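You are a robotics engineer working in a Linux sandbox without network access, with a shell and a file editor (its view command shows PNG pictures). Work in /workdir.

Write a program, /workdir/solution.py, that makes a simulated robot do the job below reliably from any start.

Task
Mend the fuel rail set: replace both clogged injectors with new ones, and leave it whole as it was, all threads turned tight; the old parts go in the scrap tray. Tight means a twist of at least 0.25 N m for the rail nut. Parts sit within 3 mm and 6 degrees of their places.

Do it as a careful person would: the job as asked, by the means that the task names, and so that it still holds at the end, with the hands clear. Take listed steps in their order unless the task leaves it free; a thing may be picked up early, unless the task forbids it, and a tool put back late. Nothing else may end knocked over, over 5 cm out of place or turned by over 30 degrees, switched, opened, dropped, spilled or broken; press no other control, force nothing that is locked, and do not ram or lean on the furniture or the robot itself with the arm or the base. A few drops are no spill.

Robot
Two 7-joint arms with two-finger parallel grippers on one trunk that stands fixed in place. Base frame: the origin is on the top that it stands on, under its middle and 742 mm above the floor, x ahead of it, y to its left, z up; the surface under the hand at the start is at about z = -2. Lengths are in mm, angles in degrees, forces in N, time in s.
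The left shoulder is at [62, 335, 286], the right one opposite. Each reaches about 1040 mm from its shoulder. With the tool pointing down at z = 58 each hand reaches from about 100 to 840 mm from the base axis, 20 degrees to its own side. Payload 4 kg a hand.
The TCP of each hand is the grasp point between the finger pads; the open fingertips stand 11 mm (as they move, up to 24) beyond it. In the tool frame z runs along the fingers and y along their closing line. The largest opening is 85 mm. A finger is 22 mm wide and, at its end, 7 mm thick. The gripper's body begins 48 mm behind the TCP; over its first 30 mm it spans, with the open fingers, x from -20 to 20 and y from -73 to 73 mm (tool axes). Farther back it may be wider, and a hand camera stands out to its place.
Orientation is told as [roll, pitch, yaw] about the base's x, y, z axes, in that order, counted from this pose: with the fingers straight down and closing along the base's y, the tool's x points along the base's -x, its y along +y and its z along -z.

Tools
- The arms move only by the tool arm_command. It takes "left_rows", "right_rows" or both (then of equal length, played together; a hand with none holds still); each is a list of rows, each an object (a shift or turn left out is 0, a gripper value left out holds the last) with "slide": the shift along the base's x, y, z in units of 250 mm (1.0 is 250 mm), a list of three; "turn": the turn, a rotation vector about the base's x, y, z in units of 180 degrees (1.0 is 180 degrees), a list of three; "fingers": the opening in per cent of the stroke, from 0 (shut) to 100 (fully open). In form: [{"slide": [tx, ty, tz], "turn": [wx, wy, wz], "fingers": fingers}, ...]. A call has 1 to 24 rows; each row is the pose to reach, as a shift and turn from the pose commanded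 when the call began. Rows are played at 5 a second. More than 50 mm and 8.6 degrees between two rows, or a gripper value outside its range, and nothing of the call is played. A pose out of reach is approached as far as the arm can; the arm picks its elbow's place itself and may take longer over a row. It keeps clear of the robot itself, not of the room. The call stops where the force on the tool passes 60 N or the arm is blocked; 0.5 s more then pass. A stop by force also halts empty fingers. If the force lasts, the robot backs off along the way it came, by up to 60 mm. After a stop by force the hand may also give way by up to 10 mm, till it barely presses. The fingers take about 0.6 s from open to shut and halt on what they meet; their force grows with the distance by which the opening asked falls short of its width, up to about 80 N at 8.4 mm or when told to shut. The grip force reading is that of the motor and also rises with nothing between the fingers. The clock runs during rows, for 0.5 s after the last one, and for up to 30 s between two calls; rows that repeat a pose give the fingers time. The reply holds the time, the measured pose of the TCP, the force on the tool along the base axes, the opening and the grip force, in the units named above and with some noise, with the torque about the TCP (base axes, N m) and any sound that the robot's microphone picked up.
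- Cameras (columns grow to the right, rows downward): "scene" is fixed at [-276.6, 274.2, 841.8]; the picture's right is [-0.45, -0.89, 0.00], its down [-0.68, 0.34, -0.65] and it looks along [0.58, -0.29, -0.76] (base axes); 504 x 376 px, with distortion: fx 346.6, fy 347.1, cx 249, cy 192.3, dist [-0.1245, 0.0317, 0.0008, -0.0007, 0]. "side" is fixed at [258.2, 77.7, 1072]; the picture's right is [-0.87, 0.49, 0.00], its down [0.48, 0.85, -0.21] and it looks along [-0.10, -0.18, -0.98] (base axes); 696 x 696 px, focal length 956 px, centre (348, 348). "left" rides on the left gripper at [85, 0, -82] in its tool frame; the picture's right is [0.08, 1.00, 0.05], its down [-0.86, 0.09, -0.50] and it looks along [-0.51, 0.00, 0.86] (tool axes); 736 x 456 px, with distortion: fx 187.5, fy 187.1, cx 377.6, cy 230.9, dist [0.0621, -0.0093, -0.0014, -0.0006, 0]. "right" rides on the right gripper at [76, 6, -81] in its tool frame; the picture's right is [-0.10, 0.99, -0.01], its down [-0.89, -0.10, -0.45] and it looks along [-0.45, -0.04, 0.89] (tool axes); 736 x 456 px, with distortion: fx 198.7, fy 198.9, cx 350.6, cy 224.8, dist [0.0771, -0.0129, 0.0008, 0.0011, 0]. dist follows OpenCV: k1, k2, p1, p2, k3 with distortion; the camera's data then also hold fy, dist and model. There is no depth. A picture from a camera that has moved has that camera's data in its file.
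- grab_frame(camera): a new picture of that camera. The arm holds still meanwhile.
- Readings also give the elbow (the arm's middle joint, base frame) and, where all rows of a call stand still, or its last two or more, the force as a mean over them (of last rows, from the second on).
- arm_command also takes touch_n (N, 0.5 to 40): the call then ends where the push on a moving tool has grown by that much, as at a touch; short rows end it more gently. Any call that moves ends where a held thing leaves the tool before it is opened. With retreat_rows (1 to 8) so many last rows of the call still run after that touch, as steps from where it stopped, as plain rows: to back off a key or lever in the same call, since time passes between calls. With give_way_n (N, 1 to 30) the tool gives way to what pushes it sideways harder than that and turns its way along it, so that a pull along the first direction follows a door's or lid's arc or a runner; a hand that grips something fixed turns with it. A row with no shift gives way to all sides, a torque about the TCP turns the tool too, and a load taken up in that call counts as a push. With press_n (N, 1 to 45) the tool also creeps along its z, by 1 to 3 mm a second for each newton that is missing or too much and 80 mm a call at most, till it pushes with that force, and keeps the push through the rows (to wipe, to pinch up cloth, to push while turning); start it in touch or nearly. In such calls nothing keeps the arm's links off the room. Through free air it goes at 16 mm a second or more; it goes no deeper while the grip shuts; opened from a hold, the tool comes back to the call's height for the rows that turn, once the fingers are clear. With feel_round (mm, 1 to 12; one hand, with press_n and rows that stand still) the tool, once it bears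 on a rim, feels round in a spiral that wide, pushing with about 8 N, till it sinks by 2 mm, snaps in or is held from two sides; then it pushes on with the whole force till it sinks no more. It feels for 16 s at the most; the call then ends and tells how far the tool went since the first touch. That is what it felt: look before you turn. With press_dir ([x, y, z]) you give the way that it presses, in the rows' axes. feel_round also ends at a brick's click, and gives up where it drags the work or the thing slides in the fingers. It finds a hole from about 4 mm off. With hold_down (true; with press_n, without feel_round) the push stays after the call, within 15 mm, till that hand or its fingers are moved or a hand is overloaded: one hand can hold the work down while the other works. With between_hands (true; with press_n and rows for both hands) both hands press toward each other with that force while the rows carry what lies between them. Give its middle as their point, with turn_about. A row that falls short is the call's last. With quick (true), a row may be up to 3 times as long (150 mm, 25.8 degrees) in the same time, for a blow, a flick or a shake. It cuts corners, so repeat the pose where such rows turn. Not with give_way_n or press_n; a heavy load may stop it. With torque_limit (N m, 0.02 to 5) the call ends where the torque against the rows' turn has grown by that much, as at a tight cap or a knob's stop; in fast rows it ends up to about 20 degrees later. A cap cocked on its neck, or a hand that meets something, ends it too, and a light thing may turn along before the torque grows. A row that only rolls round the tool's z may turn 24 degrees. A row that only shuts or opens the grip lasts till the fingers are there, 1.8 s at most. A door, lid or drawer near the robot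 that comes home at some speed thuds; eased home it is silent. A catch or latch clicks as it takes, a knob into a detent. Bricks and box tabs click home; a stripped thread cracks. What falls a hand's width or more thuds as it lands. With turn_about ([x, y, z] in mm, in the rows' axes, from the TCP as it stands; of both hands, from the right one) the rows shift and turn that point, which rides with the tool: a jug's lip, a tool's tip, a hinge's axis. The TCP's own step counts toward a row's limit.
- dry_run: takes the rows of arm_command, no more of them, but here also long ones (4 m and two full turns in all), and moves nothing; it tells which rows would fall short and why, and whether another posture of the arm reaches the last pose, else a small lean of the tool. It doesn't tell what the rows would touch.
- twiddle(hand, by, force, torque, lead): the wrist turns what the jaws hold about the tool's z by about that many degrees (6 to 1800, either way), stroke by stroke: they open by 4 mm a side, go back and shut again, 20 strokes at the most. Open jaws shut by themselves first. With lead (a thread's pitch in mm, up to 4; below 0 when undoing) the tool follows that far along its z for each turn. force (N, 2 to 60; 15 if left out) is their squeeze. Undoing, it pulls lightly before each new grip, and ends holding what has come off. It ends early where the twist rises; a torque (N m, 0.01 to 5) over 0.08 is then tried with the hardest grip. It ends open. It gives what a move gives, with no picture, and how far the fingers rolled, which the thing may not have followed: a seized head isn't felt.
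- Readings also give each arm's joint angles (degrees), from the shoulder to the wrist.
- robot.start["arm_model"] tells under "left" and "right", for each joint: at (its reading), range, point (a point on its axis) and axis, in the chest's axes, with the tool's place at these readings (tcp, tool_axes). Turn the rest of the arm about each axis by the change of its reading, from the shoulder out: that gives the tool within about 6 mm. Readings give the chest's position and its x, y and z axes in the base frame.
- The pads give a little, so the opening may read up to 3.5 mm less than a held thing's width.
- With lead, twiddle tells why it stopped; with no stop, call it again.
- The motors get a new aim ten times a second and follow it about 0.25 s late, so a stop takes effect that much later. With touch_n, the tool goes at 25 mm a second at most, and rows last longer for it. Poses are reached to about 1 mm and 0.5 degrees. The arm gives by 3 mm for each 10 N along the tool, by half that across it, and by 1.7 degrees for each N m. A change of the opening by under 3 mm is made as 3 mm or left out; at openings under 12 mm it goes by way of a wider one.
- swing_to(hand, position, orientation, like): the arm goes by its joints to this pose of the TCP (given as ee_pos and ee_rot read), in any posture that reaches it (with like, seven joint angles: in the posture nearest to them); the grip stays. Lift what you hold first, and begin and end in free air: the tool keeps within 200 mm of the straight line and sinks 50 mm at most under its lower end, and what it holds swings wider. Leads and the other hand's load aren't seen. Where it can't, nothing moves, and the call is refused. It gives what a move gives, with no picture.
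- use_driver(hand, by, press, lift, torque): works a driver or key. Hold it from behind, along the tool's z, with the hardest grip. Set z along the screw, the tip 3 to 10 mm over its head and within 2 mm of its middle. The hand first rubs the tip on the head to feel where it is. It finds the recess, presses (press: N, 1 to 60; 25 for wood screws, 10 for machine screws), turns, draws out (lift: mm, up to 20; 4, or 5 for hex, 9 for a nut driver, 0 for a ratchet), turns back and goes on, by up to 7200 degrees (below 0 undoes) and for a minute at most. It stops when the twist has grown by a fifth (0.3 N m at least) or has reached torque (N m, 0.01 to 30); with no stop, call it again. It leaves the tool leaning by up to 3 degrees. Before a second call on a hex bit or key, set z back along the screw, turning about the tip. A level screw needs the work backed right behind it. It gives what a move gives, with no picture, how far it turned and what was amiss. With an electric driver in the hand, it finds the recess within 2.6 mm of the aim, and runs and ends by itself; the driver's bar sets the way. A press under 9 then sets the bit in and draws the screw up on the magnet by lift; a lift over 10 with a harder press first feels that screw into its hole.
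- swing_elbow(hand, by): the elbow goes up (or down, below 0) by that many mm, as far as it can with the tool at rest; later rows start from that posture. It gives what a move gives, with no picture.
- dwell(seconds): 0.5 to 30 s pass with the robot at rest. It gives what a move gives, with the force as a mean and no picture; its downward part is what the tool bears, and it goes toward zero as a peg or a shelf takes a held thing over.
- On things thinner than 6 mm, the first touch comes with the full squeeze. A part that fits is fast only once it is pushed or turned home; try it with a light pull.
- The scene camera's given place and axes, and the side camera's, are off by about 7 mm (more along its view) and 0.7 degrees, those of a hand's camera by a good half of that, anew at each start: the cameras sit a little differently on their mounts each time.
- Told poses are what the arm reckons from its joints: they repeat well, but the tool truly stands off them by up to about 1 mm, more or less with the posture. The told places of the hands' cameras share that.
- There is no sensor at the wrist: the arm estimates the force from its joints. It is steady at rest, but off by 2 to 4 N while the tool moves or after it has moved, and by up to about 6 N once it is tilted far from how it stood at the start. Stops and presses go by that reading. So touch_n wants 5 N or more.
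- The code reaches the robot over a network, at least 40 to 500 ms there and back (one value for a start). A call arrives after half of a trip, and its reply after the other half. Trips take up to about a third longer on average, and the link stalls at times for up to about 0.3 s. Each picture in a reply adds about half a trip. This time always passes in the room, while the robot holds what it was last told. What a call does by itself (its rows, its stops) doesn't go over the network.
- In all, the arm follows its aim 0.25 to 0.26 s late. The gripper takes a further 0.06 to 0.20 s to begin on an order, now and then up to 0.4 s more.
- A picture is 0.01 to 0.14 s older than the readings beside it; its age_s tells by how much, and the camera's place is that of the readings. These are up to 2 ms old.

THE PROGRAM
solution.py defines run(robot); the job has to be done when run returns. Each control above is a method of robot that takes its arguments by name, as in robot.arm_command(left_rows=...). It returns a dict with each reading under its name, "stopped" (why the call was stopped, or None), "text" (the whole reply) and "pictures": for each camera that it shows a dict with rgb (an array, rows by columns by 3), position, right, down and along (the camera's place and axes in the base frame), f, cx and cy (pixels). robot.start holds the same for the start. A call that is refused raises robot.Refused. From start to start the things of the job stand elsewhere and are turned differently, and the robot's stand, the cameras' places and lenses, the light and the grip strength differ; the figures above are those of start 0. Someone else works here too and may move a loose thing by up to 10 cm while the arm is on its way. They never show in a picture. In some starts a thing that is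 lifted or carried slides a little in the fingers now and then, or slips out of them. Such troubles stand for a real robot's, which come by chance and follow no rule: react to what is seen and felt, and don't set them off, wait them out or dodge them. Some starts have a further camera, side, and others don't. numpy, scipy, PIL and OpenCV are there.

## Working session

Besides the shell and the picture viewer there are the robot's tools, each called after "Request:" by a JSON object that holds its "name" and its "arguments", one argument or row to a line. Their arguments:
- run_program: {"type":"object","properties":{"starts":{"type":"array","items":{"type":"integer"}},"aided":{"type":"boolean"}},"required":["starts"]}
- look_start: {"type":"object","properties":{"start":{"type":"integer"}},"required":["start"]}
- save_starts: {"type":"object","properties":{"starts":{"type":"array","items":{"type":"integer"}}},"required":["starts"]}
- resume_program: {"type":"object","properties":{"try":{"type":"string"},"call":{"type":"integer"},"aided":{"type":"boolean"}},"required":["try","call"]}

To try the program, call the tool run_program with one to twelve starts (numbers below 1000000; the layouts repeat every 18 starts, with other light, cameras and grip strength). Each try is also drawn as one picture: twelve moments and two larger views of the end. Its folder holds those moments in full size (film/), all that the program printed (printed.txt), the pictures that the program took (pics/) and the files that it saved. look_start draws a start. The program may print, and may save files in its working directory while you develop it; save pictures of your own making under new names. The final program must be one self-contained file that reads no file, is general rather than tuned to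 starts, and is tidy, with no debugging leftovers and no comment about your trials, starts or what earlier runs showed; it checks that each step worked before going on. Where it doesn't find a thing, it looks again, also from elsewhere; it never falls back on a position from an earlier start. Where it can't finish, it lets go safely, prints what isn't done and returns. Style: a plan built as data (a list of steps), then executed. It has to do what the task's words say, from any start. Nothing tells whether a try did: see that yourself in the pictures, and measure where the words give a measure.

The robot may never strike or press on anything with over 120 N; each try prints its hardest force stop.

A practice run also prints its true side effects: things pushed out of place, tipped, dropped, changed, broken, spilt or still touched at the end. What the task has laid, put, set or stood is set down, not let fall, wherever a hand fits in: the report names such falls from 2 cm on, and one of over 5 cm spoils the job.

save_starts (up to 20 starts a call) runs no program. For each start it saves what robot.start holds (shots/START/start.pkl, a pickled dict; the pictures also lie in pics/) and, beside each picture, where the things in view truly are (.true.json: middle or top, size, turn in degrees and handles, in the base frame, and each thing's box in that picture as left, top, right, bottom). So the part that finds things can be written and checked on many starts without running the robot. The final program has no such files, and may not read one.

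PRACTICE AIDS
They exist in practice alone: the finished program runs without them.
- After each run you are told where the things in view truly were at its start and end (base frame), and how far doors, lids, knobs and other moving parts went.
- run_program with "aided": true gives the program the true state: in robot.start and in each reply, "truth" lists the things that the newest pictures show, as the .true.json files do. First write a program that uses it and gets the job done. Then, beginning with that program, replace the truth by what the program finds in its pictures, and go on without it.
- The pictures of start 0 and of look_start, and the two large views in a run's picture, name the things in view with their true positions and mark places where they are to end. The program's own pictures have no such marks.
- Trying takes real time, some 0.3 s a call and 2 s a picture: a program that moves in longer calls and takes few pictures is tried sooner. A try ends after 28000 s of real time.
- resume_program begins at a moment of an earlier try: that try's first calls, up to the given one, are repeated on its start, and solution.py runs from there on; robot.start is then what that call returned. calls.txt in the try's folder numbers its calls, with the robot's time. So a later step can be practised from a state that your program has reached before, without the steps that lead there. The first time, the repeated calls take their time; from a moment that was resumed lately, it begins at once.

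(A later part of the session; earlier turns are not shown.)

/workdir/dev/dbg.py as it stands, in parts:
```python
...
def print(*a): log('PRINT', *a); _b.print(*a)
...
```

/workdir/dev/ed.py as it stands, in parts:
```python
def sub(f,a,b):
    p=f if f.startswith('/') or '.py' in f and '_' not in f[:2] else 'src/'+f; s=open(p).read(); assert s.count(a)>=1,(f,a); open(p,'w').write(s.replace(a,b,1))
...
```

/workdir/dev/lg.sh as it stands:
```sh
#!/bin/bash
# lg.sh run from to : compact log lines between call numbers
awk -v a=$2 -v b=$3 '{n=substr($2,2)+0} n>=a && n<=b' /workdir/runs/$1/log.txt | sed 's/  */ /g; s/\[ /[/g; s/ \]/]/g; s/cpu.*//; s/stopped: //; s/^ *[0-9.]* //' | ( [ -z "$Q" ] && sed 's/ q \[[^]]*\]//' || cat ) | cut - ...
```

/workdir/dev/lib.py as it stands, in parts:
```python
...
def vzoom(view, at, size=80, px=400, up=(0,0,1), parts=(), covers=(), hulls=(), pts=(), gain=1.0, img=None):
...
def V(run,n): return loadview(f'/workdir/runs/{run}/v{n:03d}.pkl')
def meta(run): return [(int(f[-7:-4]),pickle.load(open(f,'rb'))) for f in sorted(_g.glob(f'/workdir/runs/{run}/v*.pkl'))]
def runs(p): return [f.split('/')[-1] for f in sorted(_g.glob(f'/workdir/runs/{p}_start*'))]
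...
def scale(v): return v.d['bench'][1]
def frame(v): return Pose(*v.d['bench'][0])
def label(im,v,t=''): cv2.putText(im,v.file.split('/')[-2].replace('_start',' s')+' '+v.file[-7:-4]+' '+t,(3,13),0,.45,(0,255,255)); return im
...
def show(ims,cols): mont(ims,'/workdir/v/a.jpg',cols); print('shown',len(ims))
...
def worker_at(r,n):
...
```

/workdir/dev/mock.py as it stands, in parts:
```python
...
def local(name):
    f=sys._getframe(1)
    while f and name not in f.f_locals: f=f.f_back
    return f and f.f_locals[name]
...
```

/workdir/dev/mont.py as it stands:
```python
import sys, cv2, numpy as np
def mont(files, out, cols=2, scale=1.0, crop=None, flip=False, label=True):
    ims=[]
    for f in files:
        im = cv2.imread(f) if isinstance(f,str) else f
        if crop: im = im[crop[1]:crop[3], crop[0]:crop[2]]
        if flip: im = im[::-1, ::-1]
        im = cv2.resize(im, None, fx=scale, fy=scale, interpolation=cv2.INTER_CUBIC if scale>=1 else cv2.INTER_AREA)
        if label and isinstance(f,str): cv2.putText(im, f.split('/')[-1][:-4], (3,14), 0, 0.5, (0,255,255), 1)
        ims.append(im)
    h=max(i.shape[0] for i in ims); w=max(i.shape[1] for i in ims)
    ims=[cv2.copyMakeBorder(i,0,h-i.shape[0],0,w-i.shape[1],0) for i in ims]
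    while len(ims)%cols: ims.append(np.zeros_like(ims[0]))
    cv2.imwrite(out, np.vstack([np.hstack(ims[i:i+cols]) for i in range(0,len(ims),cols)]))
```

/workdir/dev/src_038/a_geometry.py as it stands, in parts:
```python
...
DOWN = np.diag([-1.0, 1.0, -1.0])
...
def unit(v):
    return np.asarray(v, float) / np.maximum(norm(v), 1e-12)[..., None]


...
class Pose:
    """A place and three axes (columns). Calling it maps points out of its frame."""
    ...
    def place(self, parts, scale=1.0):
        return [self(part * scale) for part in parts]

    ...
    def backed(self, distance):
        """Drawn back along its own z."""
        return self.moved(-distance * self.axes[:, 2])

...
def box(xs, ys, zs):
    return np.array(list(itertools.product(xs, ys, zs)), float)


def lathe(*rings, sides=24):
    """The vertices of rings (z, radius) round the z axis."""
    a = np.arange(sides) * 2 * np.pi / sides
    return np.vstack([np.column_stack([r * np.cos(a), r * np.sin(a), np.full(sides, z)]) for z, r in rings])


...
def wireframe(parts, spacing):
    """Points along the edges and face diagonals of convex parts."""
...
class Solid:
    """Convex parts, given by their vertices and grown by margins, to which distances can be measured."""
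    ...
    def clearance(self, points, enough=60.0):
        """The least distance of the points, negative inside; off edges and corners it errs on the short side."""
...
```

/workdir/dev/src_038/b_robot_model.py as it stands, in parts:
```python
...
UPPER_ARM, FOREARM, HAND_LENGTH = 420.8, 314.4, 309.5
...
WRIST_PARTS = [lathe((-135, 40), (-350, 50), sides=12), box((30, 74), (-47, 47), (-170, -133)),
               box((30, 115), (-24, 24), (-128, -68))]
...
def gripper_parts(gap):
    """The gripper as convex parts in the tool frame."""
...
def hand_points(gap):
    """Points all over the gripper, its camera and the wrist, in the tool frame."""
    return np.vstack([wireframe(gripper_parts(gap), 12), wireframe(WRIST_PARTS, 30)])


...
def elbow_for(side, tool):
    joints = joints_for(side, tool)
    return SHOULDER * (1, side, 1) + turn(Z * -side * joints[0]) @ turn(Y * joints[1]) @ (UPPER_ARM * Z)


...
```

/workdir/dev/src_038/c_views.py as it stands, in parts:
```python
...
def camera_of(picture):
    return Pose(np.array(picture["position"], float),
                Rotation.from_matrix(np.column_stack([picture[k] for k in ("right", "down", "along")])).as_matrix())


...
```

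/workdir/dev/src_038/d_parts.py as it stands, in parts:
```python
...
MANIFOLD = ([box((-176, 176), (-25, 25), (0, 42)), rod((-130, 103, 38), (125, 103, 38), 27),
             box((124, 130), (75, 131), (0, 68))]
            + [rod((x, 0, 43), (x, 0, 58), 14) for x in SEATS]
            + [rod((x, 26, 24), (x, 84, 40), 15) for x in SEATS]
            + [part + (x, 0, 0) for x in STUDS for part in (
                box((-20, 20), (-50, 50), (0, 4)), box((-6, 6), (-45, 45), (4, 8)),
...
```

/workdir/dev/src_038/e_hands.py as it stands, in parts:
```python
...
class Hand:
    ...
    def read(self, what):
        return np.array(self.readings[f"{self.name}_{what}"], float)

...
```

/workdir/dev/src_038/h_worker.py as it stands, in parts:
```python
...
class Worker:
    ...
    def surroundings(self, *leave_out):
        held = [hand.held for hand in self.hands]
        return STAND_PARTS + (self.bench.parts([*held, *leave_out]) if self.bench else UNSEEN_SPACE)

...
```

View /workdir/v/a.jpg

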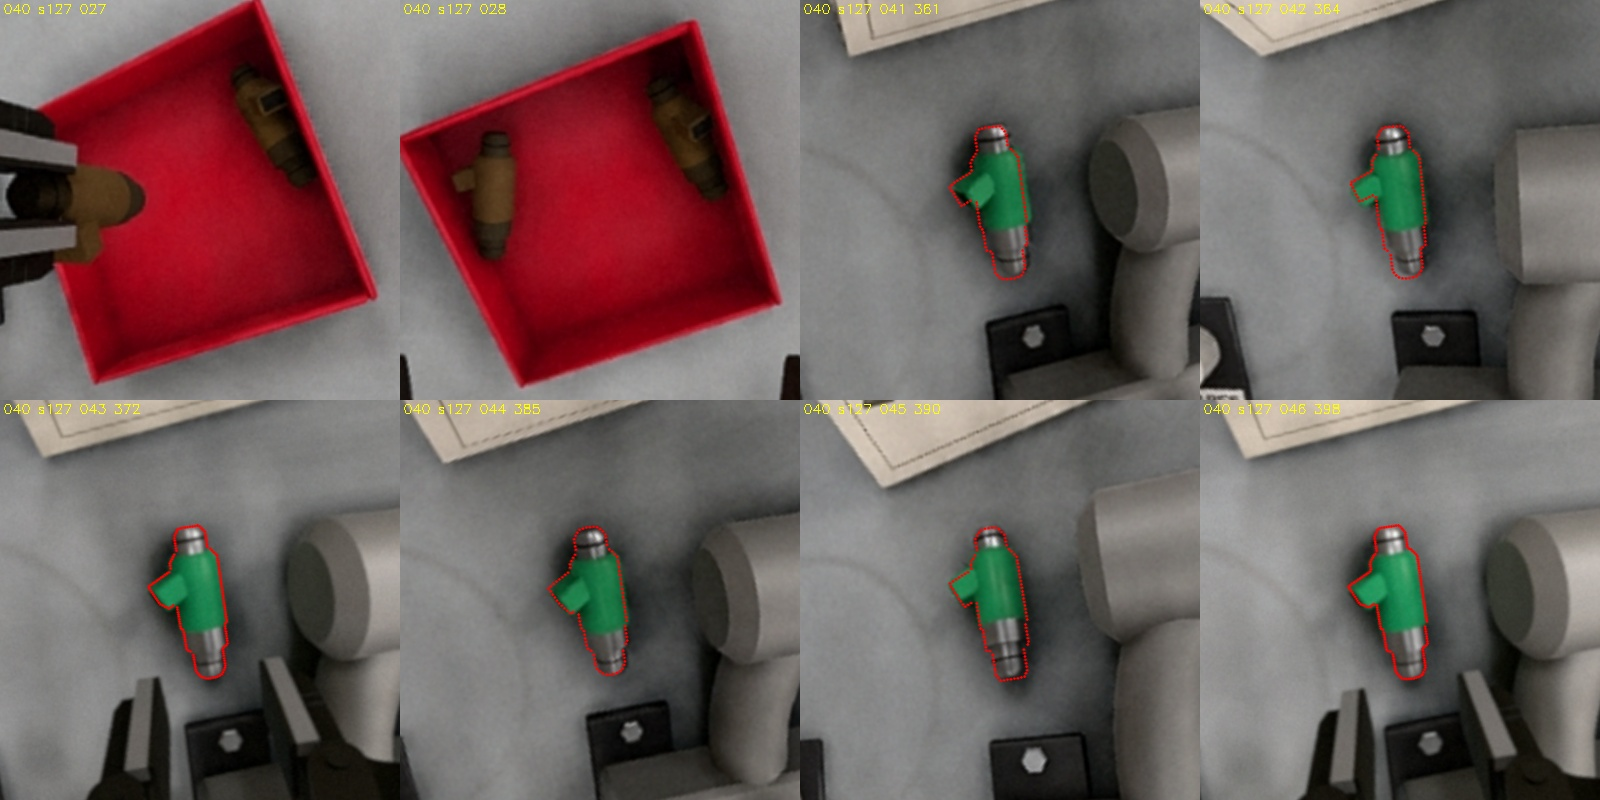

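```bash
cd /workdir/dev && Q=1 W=330 ./lg.sh 040_start127 369 378 | cut -c1-190; W=170 ./lg.sh 040_start127 399 440 | grep -v "follow<travel\|view" | cut -c1-130; cat > t60.py <<'E'
from lib import *
w=worker_at('040_start127',43); h=w.hands[1]
P=Pose(np.array([271.7,254.6,39.5]),Rotation.from_euler('xyz',[9.1,13.7,-169],degrees=True).as_matrix()@DOWN)
parts=w.surroundings(w.bench.spares[1])+w.hands[0].parts()
for back in (0,-20):
  T=P.backed(back); out=[]
  for p in parts:
    S=Solid([p]); pts=T(hand_points(31)); d=[S.clearance(q[None]) for q in pts[::3]]; k=np.argmin(d)
    fa=S.clearance(np.linspace(h.read('elbow'),T.backed(HAND_LENGTH).at,20),200)-50
    out.append((round(d[k],1),round(fa),p.mean(0).round(),hand_points(31)[::3][k].round()))
  for o in sorted(out,key=lambda o:min(o[:2]))[:5]: print(back,*o)
print(h.read('elbow'),elbow_for(-1,P))
E
python3 t60.py
```

```text
#370 R follow<travel<travel [321.2 243.3 207.4] [-2.1 11.2 175.9] g 30.8 F [0 0 0] T -0.15 q [67 45 -6 59 16 72 -80]
#371 R follow<travel<travel [267.8 255.7 57.9] [9.3 13.8 -168.8] g 30.8 F [-1 1 1] T -0.13 q [76 59 -4 60 22 66 -79]
#372 view 43 right look<look<pick_up
#372 SEE injector fit match 0.85 [295.2 255.4 -1.2] yaw -86.1 tilt 88.8 
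#372 SEE injector fit match 0.87 [295.1 255.5 -1.2] yaw -87.1 tilt 88.5 
#373 R follow<move<settle [272.8 253.9 40.2] [9.4 14. -168.9] g 30.8 F [-2 -1 2] T 0.01 q [76 60 -4 61 22 64 -79]
#374 R follow<move<settle [271.9 254.1 39.8] [9.3 13.7 -168.8] g 30.8 F [0 0 2] T -0.02 q [76 60 -4 61 22 64 -79]
#375 R shift<feel<close_on [270.9 254.2 39.4] [9.1 13.3 -168.7] g 30.8 F [-1 0 1] T -0.1 q [76 60 -4 61 22 64 -78] stopped in row 5 (right hand): the force on the tool changed by as much as 
#376 R shift<feel<close_on [271.7 254.6 40.] [9.1 13.7 -169.] g 30.8 F [0 2 2] T -0.15 q [76 60 -4 61 22 64 -79] stopped in row 5 (right hand): the force on the tool changed by as much as wa
#377 R shift<feel<close_on [271.9 254.9 39.9] [9.1 13.7 -168.8] g 30.8 F [0 2 2] T -0.13 q [76 60 -4 61 22 64 -79] stopped in row 5 (right hand): the force on the tool changed by as much as 
#377 PRINT Trouble in the step 'fit the second new injector': the fingers met something on their way to the injector.
#378 R set_gap<draw_back<carry_out [271.9 254.8 40.4] [9.2 14. -168.8] g 36.7 F [0 1 2] T -0.13 q [76 60 -4 61 22 64 -79]
#378 STEP fit the second new injector
#399 R set_gap<travel<travel [262.4 255.2 58.1] [9.4 14. -169.] g 72.5 F [-2 1 1] T -0.13
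#402 R follow<move<settle [295. 250.9 31.6] [2. -0.1 -81.5] g 72.5 F [0 -1 -1] T 0.01
#403 R shift<feel<close_on [295.6 250.9 11.7] [2. -0.2 -81.5] g 72.0 F [-1 1 0] T 0.09
#404 R set_gap<close_on<pick_up [295.5 251. 12.] [2.1 -0.1 -81.5] g 60.5 F [-1 1 1] T 0.09
#405 R shift<lift<pick_up [295.7 251.2 42.4] [2.1 -0.1 -81.5] g 60.5 F [-2 1 -1] T -0.07
#406 R follow<move<travel [293. 250.8 101.5] [2.1 -0.2 -81.5] g 60.5 F [0 2 -2] T -0.13
#409 R shift<feel<park [394.9 -218.3 12.4] [0.6 0. -171.8] g 60.5 F [-1 1 2] T -0.03 stopped in row 14 (right hand): the force on 
#410 R shift<feel<park [394.4 -218.3 12.6] [0.1 0.1 -171.8] g 60.5 F [0 1 1] T -0.02 stopped in row 4 (right hand): the force on t
#411 R set_gap<let_go<park [394.4 -218.3 12.5] [0.1 0.1 -171.8] g 73.1 F [0 1 1] T -0.02
#412 R follow<move<let_go [394.7 -218.5 47.7] [0.1 0.2 -171.8] g 73.1 F [-1 0 0] T -0.05
#413 R follow<move<travel [394.5 -218.5 62.5] [0.1 0.2 -171.8] g 73.1 F [0 0 -1] T -0.19
#414 R set_gap<travel<travel [394.4 -218.5 62.3] [0.1 0.2 -171.8] g 85.1 F [0 0 -2] T -0.16
#420 SEE injector find match 0.83 [398.9 -216.6 -0.7] yaw -140.1 tilt 91.2 
#424 L set_gap<travel<travel [369.8 540.3 380.1] [0. -0.1 -120.1] g 28.8 F [1 1 -1] T 0.23
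#428 SEE injector fit match 0.85 [398.7 -216.7 -0.4] yaw -168.3 tilt 90.3 
#428 SEE injector fit match 0.91 [398.6 -216.7 -0.5] yaw -170.5 tilt 90.0 
#429 L follow<move<settle [390.9 -199.5 36.7] [-0.3 -0.4 99.4] g 28.8 F [0 3 0] T 0.12
#430 L follow<move<settle [391.3 -198.6 35.4] [0.2 -0.5 99.5] g 28.8 F [0 2 0] T 0.27
#431 L shift<feel<close_on [391.4 -199.1 15.4] [0.2 -0.5 99.4] g 28.8 F [0 2 0] T 0.27
#432 L set_gap<close_on<pick_up [391.3 -199. 15.3] [0.2 -0.5 99.5] g 17.6 F [0 3 0] T 0.29
#433 L shift<lift<pick_up [391.2 -199.4 45.6] [0.2 -0.4 99.5] g 17.6 F [1 1 -2] T 0.14
#436 R set_gap<travel<travel [370.1 -540.3 380.] [0. -0.2 120.] g 36.4 F [-1 2 0] T -0.09
0 8.0 150 [311.  97.  25.] [ 0. 30. 19.]
0 14.8 150 [254. 192.  19.] [ 0. 30. 19.]
0 15.7 150 [197. 233.  69.] [-35.  20. -94.]
0 18.0 150 [197. 233. 117.] [ -36.   13. -114.]
0 23.0 23 [ 84. 349. 494.] [ -50.    0. -350.]
-20 4.3 150 [311.  97.  25.] [  4.  36. -22.]
-20 11.4 150 [254. 192.  19.] [-14.  46. -22.]
-20 14.9 150 [197. 233.  69.] [ -36.   13. -114.]
-20 16.3 143 [197. 233. 117.] [ -35.   20. -125.]
-20 25.4 150 [197. 233.  -9.] [-11.  16.   5.]
[148.9  17.  506.1] [135.37  25.19 498.29]
```

```bash
cd /workdir/dev && cat > t61.py <<'E'
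from lib import *
r='040_start127'; ims=[]
P=Pose(np.array([271.7,254.6,39.5]),Rotation.from_euler('xyz',[9.1,13.7,-169],degrees=True).as_matrix()@DOWN)
for n in (41,42,43,45):
    v=V(r,n); F=frame(v); s=scale(v)
    ims.append(label(vzoom(v,(280,225,25),170,600,up=(1,0,0),hulls=F.place(MANIFOLD[:3]+MANIFOLD[7:8],s),pts=P(wireframe([gripper_parts(31)[0],gripper_parts(31)[1]],3))),v))
show(ims,2)
E
python3 t61.py
```

```text
shown 4
```

View /workdir/v/a.jpg

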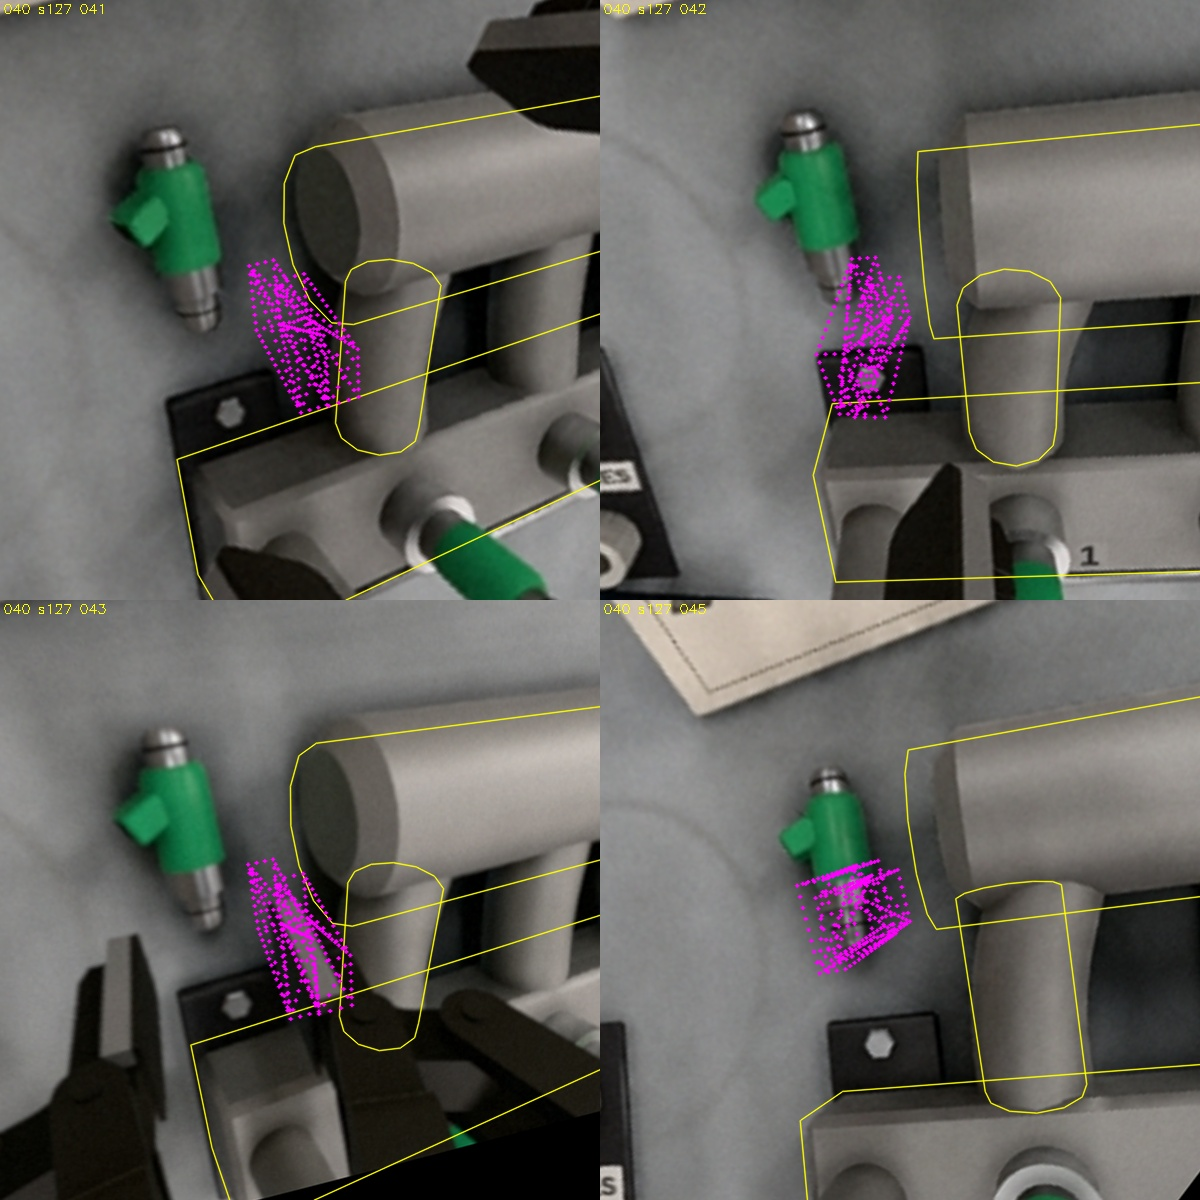

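```bash
cd /workdir/dev && cat > t62.py <<'E'
from lib import *
C=[]
for r in runs('036')[:8]+['040_start127']:
    for n,d in meta(r):
        if 'look_between' in d['who']:
            o='left' if d['hand']=='right' else 'right'; R=d['readings']
            P=Pose(np.array(R[o+'_ee_pos']),Rotation.from_euler('xyz',R[o+'_ee_rot'],degrees=True).as_matrix()@DOWN); cam=camera_of(d['pic'])
            c=P((-30,0,-120)); e=unit(P.local(cam.at)-(-30,0,-120)); inv=unit(cam.local(c))
            if inv[2]>.55 and inv[1]<.25: C.append((abs(e[0])+.5*abs(e[2]),r,n,P,R[o+'_finger_gap'],o))
ims=[]
for _,r,n,P,g,o in sorted(C,key=lambda c:c[0])[:6]:
    v=V(r,n); ims.append(label(vzoom(v,P((0,0,-100)),260,520,up=tuple(-P.axes[:,2]),hulls=P.place(gripper_parts(g)[-1:]+WRIST_PARTS),gain=1.6),v,o))
show(ims,3)
P=Pose(np.array([271.7,254.6,39.5]),Rotation.from_euler('xyz',[9.1,13.7,-169],degrees=True).as_matrix()@DOWN)
print(P.local([(197,232,128),(197,232,112),(198,185,93)]))
E
python3 t62.py
```

```text
shown 6
[[ -54.47   24.34 -101.8 ]
 [ -58.26   21.88  -86.45]
 [ -70.52   65.    -62.77]]
```

View /workdir/v/a.jpg

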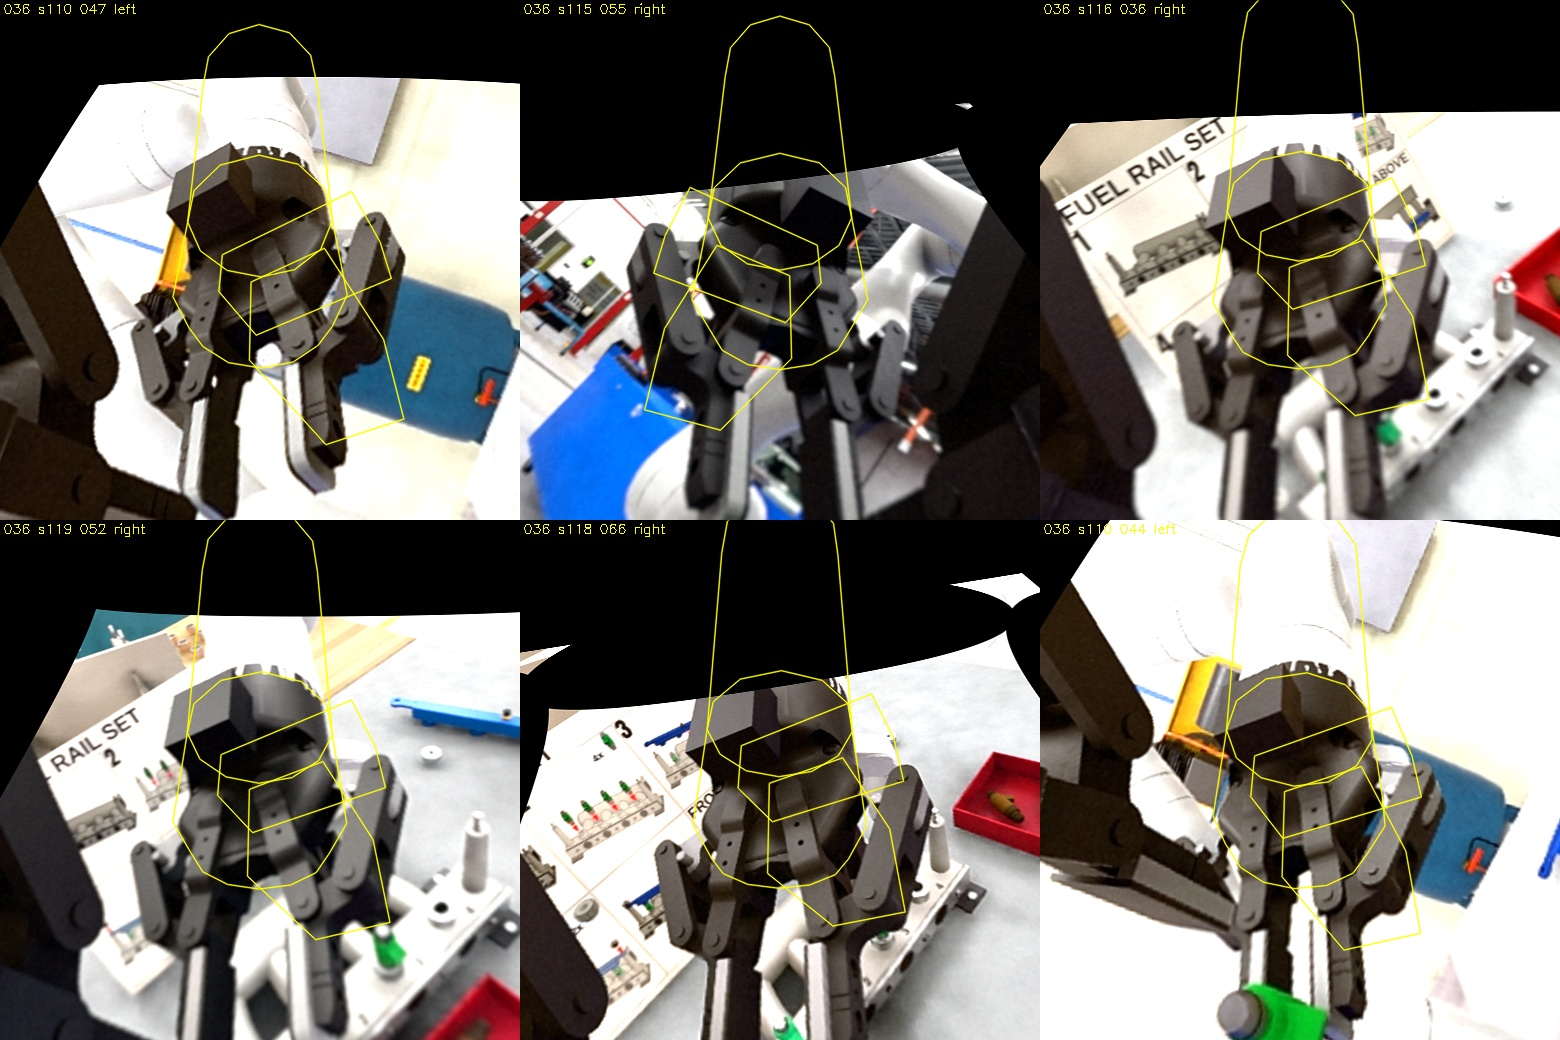

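```bash
cd /workdir/dev; cat > t63.py <<'E'
from lib import *
import sys
B=box(*eval(sys.argv[1]))
C=[]
for r in runs('036')+runs('037')+['040_start127']:
    for n,d in meta(r):
        if 'look_between' in d['who']:
            o='left' if d['hand']=='right' else 'right'; R=d['readings']
            P=Pose(np.array(R[o+'_ee_pos']),Rotation.from_euler('xyz',R[o+'_ee_rot'],degrees=True).as_matrix()@DOWN); cam=camera_of(d['pic'])
            c=P((-50,0,-115)); e=unit(P.local(cam.at)-(-50,0,-115)); inv=cam.local(c)
            if inv[2]>0 and -.85<inv[1]/inv[2]<.25 and abs(inv[0]/inv[2])<1.3 and e[0]<.1: C.append((e,r,n,P,o))
ims=[]; ch=[max(C,key=lambda c:c[0]@unit(w)) for w in ((0,1,0),(0,-1,0),(-1,0,0),(0,0,1),(-1,1,0),(-1,-1,0),(-1,0,1),(0.3,1,0.3))]
for e,r,n,P,o in ch:
    v=V(r,n); E=np.vstack([np.linspace(a,b,9) for a,b in itertools.combinations(B,2) if (a!=b).sum()==1])
    ims.append(label(vzoom(v,P((-45,0,-115)),110,400,up=tuple(-P.axes[:,2]-P.axes[:,0]*.3),pts=P(E),gain=2.2),v,o+str(e.round(1))))
show(ims,4)
E
python3 t63.py "((-62,-35),(-16,16),(-130,-100))"
```

```text
shown 8
```

View /workdir/v/a.jpg

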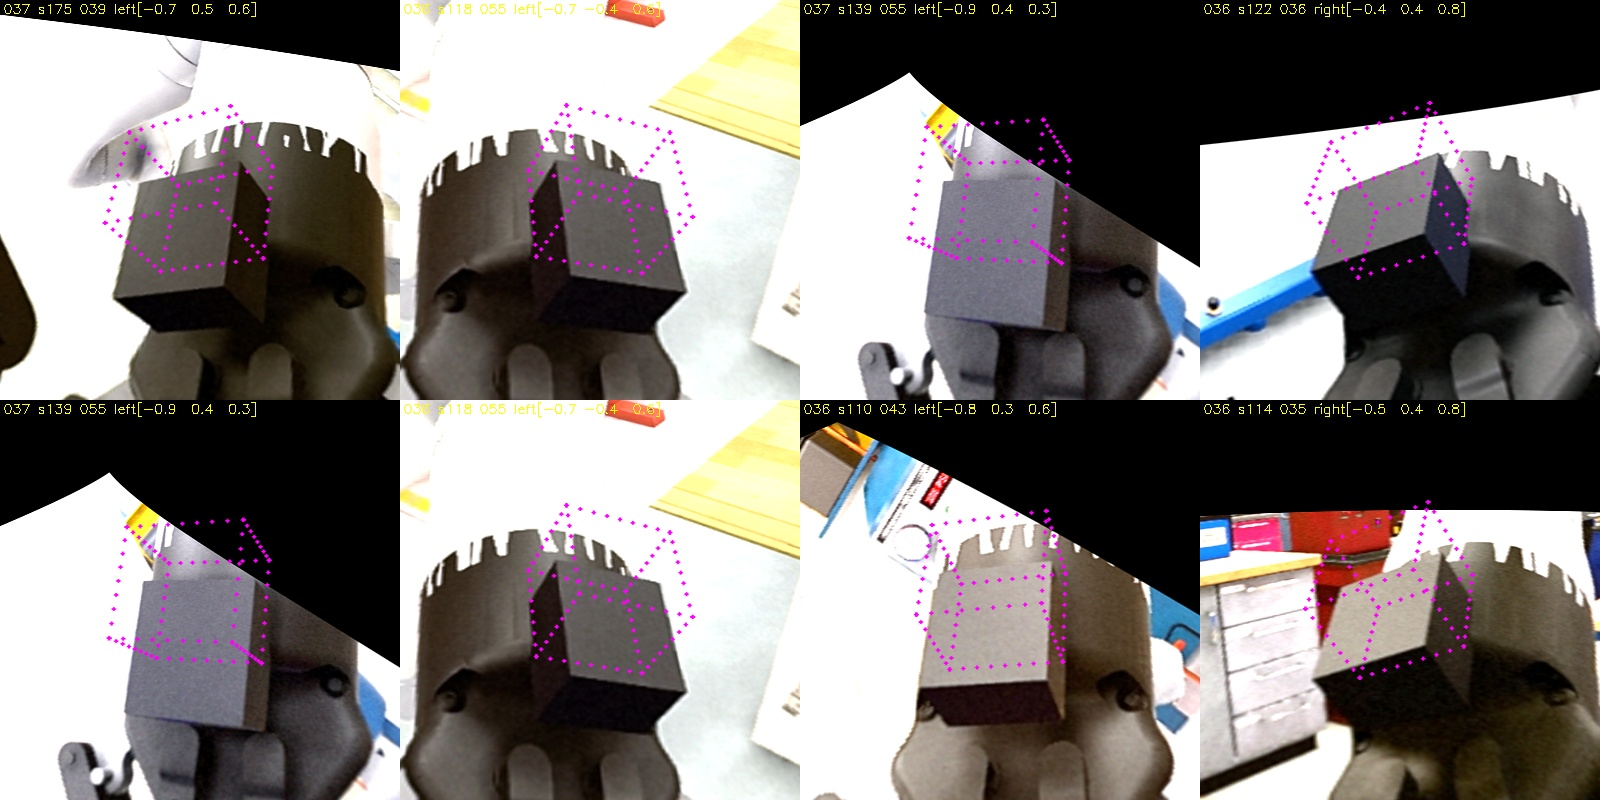

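```bash
cd /workdir/dev && grep -n "WRIST_PARTS" -A14 src/b_robot_model.py | head -80; cat t63.py
```

```text
9:WRIST_PARTS = [lathe((-135, 40), (-350, 50), sides=12), box((30, 74), (-47, 47), (-170, -133)),
10-               box((30, 115), (-24, 24), (-128, -68))]
11-STAND_PARTS = ([lathe((-15, 60), (135, 60)), box((-115, 0), (-36, 36), (85, 135)),
12-                rod((-20, 0, 100), (-100, 0, 750), 32)]
13-               + [part + SHOULDER * (1, side, 0) for side in (-1, 1)
14-                  for part in (box((-52, 52), (-52, 52), (-15, 6)), lathe((0, 48), (200, 48), (250, 58), (335, 58)))])
15-
16-
17-def fingertip(gap):
18-    """How far the fingertips stand beyond the TCP at this opening."""
19-    return np.sqrt(57.15 ** 2 - (gap / 2 - 5.4) ** 2) - 32.3
20-
21-
22-def gripper_parts(gap):
23-    """The gripper as convex parts in the tool frame."""
--
38:    return np.vstack([wireframe(gripper_parts(gap), 12), wireframe(WRIST_PARTS, 30)])
39-
40-
41-def joints_for(side, tool):
42-    """The joint angles that give a tool pose with the elbow up (side: 1 left, -1 right)."""
43-    wrist = tool.backed(HAND_LENGTH).at - SHOULDER * (1, side, 1)
44-    bend = np.arccos(np.clip((wrist @ wrist - UPPER_ARM ** 2 - FOREARM ** 2) / (2 * UPPER_ARM * FOREARM), -1, 1))
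45-    lean = np.arctan2(norm(wrist[:2]), wrist[2])
46-    lean -= np.arctan2(FOREARM * np.sin(bend), UPPER_ARM + FOREARM * np.cos(bend))
47-    m = (turn(Z * heading(wrist)) @ turn(Y * np.degrees(lean + bend))).T @ tool.axes * (-1, -1, 1)
48-    rest = [lean, 0, bend, side * np.arctan2(m[1, 2], m[0, 2]), np.arccos(np.clip(m[2, 2], -1, 1)),
49-            side * np.arctan2(m[2, 1], -m[2, 0])]
50-    return np.array([-side * heading(wrist), *np.degrees(rest)])
51-
52-
from lib import *
import sys
B=box(*eval(sys.argv[1]))
C=[]
for r in runs('036')+runs('037')+['040_start127']:
    for n,d in meta(r):
        if 'look_between' in d['who']:
            o='left' if d['hand']=='right' else 'right'; R=d['readings']
            P=Pose(np.array(R[o+'_ee_pos']),Rotation.from_euler('xyz',R[o+'_ee_rot'],degrees=True).as_matrix()@DOWN); cam=camera_of(d['pic'])
            c=P((-50,0,-115)); e=unit(P.local(cam.at)-(-50,0,-115)); inv=cam.local(c)
            if inv[2]>0 and -.85<inv[1]/inv[2]<.25 and abs(inv[0]/inv[2])<1.3 and e[0]<.1: C.append((e,r,n,P,o))
ims=[]; ch=[max(C,key=lambda c:c[0]@unit(w)) for w in ((0,1,0),(0,-1,0),(-1,0,0),(0,0,1),(-1,1,0),(-1,-1,0),(-1,0,1),(0.3,1,0.3))]
for e,r,n,P,o in ch:
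    v=V(r,n); E=np.vstack([np.linspace(a,b,9) for a,b in itertools.combinations(B,2) if (a!=b).sum()==1])
    ims.append(label(vzoom(v,P((-45,0,-115)),110,400,up=tuple(-P.axes[:,2]-P.axes[:,0]*.3),pts=P(E),gain=2.2),v,o+str(e.round(1))))
show(ims,4)
```

```bash
cd /workdir/dev && python3 t63.py "((-60,-33),(-17,17),(-120,-80))" 2>&1 | tail -5
```

```text
shown 8
```

View /workdir/v/a.jpg

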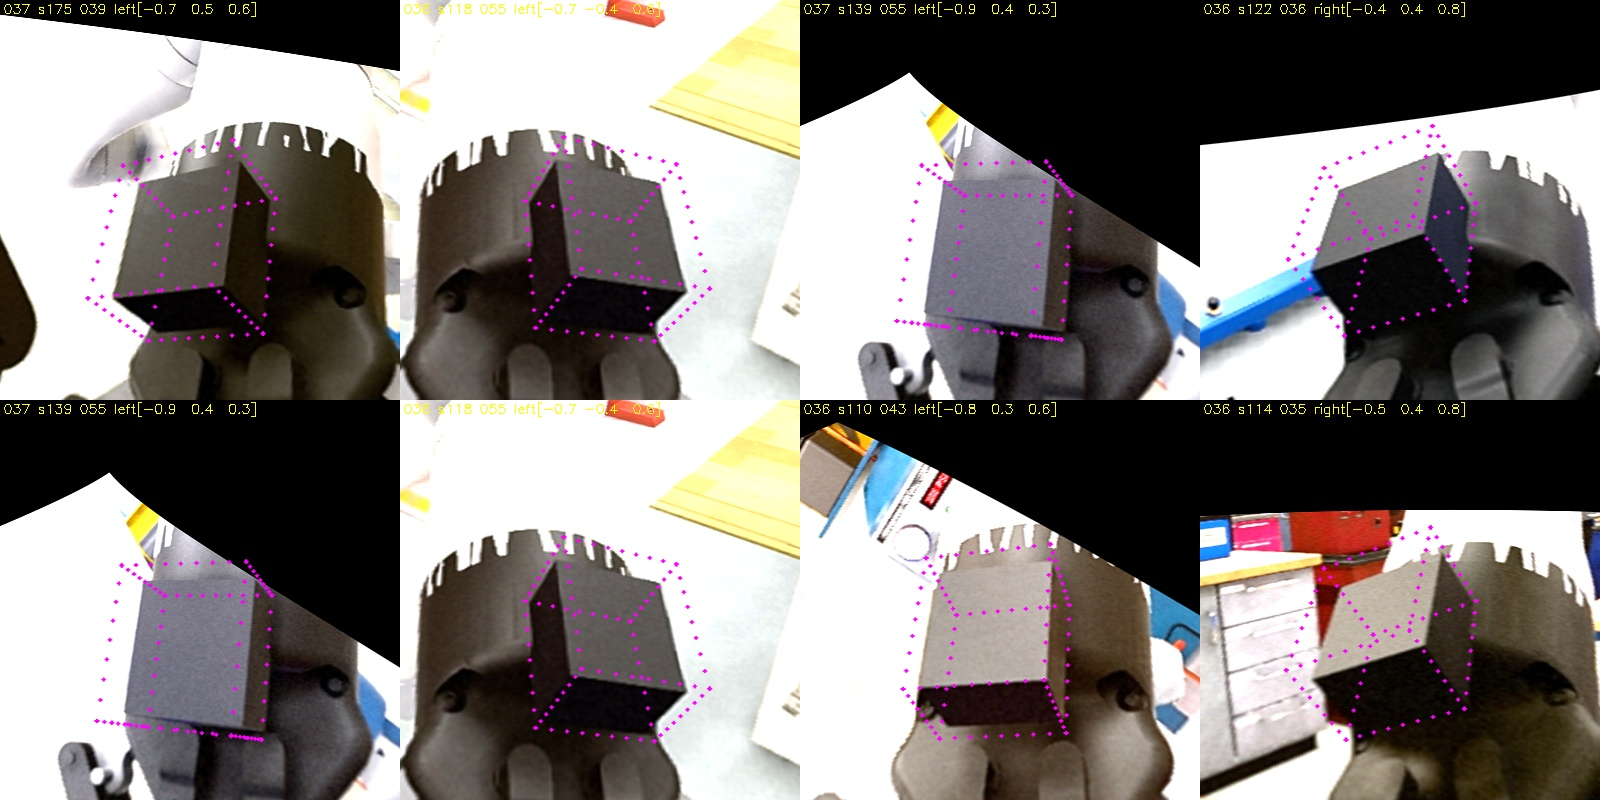

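```bash
cd /workdir/dev && sed -n 1,40p src/b_robot_model.py; grep -n "WRIST_PARTS\|hand_points\|gripper_parts" src/*.py
```

```text
# ---------------------------------------------------------------- the robot's shape

OPEN = 85.3
SHOULDER = np.array([60.0, 330.0, 285.6])
UPPER_ARM, FOREARM, HAND_LENGTH = 420.8, 314.4, 309.5
JOINTS_EASY = np.array([(-120, 120), (-60, 90), (-1, 1), (25, 134), (-100, 100), (28, 100), (-110, 110)])
JOINTS_POSSIBLE = np.array([(-165, 165), (-110, 120), (-2, 2), (10, 142), (-150, 150), (12, 113), (-150, 150)])
JOINT_LEVERS = np.array([1, 1, 0, 0.8, 0.5, 0.6, 0.25])
WRIST_PARTS = [lathe((-135, 40), (-350, 50), sides=12), box((30, 74), (-47, 47), (-170, -133)),
               box((30, 115), (-24, 24), (-128, -68))]
STAND_PARTS = ([lathe((-15, 60), (135, 60)), box((-115, 0), (-36, 36), (85, 135)),
                rod((-20, 0, 100), (-100, 0, 750), 32)]
               + [part + SHOULDER * (1, side, 0) for side in (-1, 1)
                  for part in (box((-52, 52), (-52, 52), (-15, 6)), lathe((0, 48), (200, 48), (250, 58), (335, 58)))])


def fingertip(gap):
    """How far the fingertips stand beyond the TCP at this opening."""
    return np.sqrt(57.15 ** 2 - (gap / 2 - 5.4) ** 2) - 32.3


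def gripper_parts(gap):
    """The gripper as convex parts in the tool frame."""
    h, t = gap / 2, fingertip(gap)
    knuckle = box((-13.5, 13.5), (h + 21, h + 31), (t - 55, t - 46))
    hinge = box((-19.5, 19.5), (h + 1, h + 13), (t - 50, t - 39))
    finger = [box((-11, 11), (h, h + 7), (t - 38, t)),
              box((-7.5, 7.5), (h + 6, h + 14), (t - 42, t - 5)),
              np.vstack([knuckle, hinge * (0.7, 1, 1)]),
              np.vstack([knuckle, box((-13.5, 13.5), (50, 63 + h / 8), (-68 - h / 2, -60 - h / 2))]),
              np.vstack([hinge, box((-19.5, 19.5), (7, 19), (-83, -72))])]
    return finger + [part * (1, -1, 1) for part in finger] + [lathe((-56, 30), (-73, 40), (-135, 40), sides=12)]


@functools.lru_cache(maxsize=None)
def hand_points(gap):
    """Points all over the gripper, its camera and the wrist, in the tool frame."""
    return np.vstack([wireframe(gripper_parts(gap), 12), wireframe(WRIST_PARTS, 30)])


src/b_robot_model.py:9:WRIST_PARTS = [lathe((-135, 40), (-350, 50), sides=12), box((30, 74), (-47, 47), (-170, -133)),
src/b_robot_model.py:22:def gripper_parts(gap):
src/b_robot_model.py:36:def hand_points(gap):
src/b_robot_model.py:38:    return np.vstack([wireframe(gripper_parts(gap), 12), wireframe(WRIST_PARTS, 30)])
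src/e_hands.py:82:        return self.arm_parts(tool) + (tool or self.pose).place(gripper_parts(self.gap) + WRIST_PARTS + self.load)
src/e_hands.py:86:        points = hand_points(round(gap or self.gap))
src/e_hands.py:107:        return view.without((camera_of(picture) @ self.mount.inverse()).place(gripper_parts(self.gap)))
src/h_worker.py:10:GIVING_HAND = Solid(gripper_parts(20 + PLAY) + WRIST_PARTS)
src/h_worker.py:32:            if GIVING_HAND.clearance(thing.top_grasp(facing, grip).tool(hand_points(OPEN / 2)), 12) >= 12}
src/h_worker.py:90:            points = hand_points(round(gap))
src/h_worker.py:258:        if not hand.feel((self.bench.table - 20 - hand.aim(hand_points(round(hand.gap)))[:, 2].min()) * Z):
src/h_worker.py:334:        return hand.look().without(other.pose.place(gripper_parts(other.gap)))
```

```bash
cd /workdir/dev && cat > p14.py <<'EOF'
from ed import sub
sub('b_robot_model.py','''    return finger + [part * (1, -1, 1) for part in finger] + [lathe((-56, 30), (-73, 40), (-135, 40), sides=12)]
''','''    body = [lathe((-56, 30), (-73, 40), (-135, 40), sides=12), box((-58, -35), (-15, 15), (-118, -82))]
    return finger + [part * (1, -1, 1) for part in finger] + body
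''')
EOF
python3 p14.py && ./mk.sh && cat mall.sh && time bash mall.sh 0 18
```

```text
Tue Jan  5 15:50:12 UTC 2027
a=${1:-0}; n=${2:-18}; export OMP_NUM_THREADS=1 OPENBLAS_NUM_THREADS=1
(python3 mock.py $(seq $a $((a+n/2-1))) > /tmp/m1 2>&1 &  python3 mock.py $(seq $((a+n/2)) $((a+n-1))) > /tmp/m2 2>&1; wait); cat /tmp/m1 /tmp/m2 | sed -z "s/A rail nut has taken a twist of 0.40 N m.\n//g" | grep -v "has taken\|^Trouble\|^Not done" | sed -z 's/The fuel rail set is mended.\n */ok /g' | cut -c1-200
0 ok sim 1173 cpu 33 Pl427/0 Tl40 S33/0s Pr281/0 Tr40 S50/1s S38/4s r:side r20 A0 r:side r4 A0
1 ok sim 1184 cpu 27 Kr130 Pl204/9 Tl40 Pl322/0 Tl40 l:side r6 A0 S21/0s r:side r4 A0 Kr130
2 ok sim 1135 cpu 27 ELBOW ELBOW ELBOW Pl343/0 Tl40 Pl389/0 Tl40 l:side r8 A0 l:side r20 A1 S26/0s
3 ok sim 1151 cpu 27 Pl242/0 Tl40 Pl364/0 Tl40 l:side r26 A0 r:side r22 A9 S27/0s
4 ok sim 1207 cpu 27 Kr130 Pl218/0 Tl40 Pl404/0 Tl40 r:side r22 A1 r:side r5 A0 Kr130
5 ok sim 1183 cpu 27 Pl262/0 Tl40 Pl404/0 Tl40 S36/0s r:side r31 A0 l:side r9 A1
6 ok sim 1160 cpu 26 Pl251/0 Tl52 Pl306/0 Tl40 S33/0s r:side r6 A1 r:side r24 A1
7 ok sim 1260 cpu 31 Pl265/0 Tl40 Pl384/0 Tl40 S30/0s r:awkward r8 l:side r18 A0 S39/0s r:side r32 A0
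8 ok sim 1160 cpu 26 Pr318/0 Tr40 Pr280/0 Tr40 r:side r3 A0 r:side r55 A0
9 ok sim 1220 cpu 30 ELBOW ELBOW ELBOW Pl218/9 Tl40 Pl304/0 Tl40 S34/0s r:side r11 S30/0s l:side r39 A0 l:side r28 A1 S20/0s
10 ok sim 1163 cpu 27 Pr289/0 Tr40 Pr237/0 Tr40 l:side r14 A1 r:side r9 A1
11 ok sim 1149 cpu 27 Pl339/0 Tl40 Pr283/0 Tr52 r:side r30 A1 l:side r6 A0
12 ok sim 1160 cpu 27 Pl335/0 Tl40 Pr351/0 Tr40 r:side r34 A0 S35/0s r:side r25 A1
13 ok sim 1141 cpu 24 Pl315/0 Tl40 S40/0s Pl423/0 Tl40 S32/0s r:side r11 A0
14 ok sim 1162 cpu 26 Pr364/0 Tr52 Pr328/0 Tr52 S44/0s S37/0s r:side r1 S22/0s A3 r:side r6 A1 S23/0s S23/0s
15 ok sim 1181 cpu 27 Pr392/0 Tr52 Pr305/0 Tr40 r:side r31 A0 r:side r36 A0
16 ok sim 1154 cpu 26 Pl259/0 Tl40 Pr430/0 Tr40 l:side r7 A1 r:side r4 S21/0s A1
17 ok sim 1211 cpu 27 Pl393/0 Tl40 S35/0s Pr222/0 Tr40 l:side r3 A0 r:side r24 A0
real	4m11.311s
user	8m6.346s
sys	0m0.799s
```

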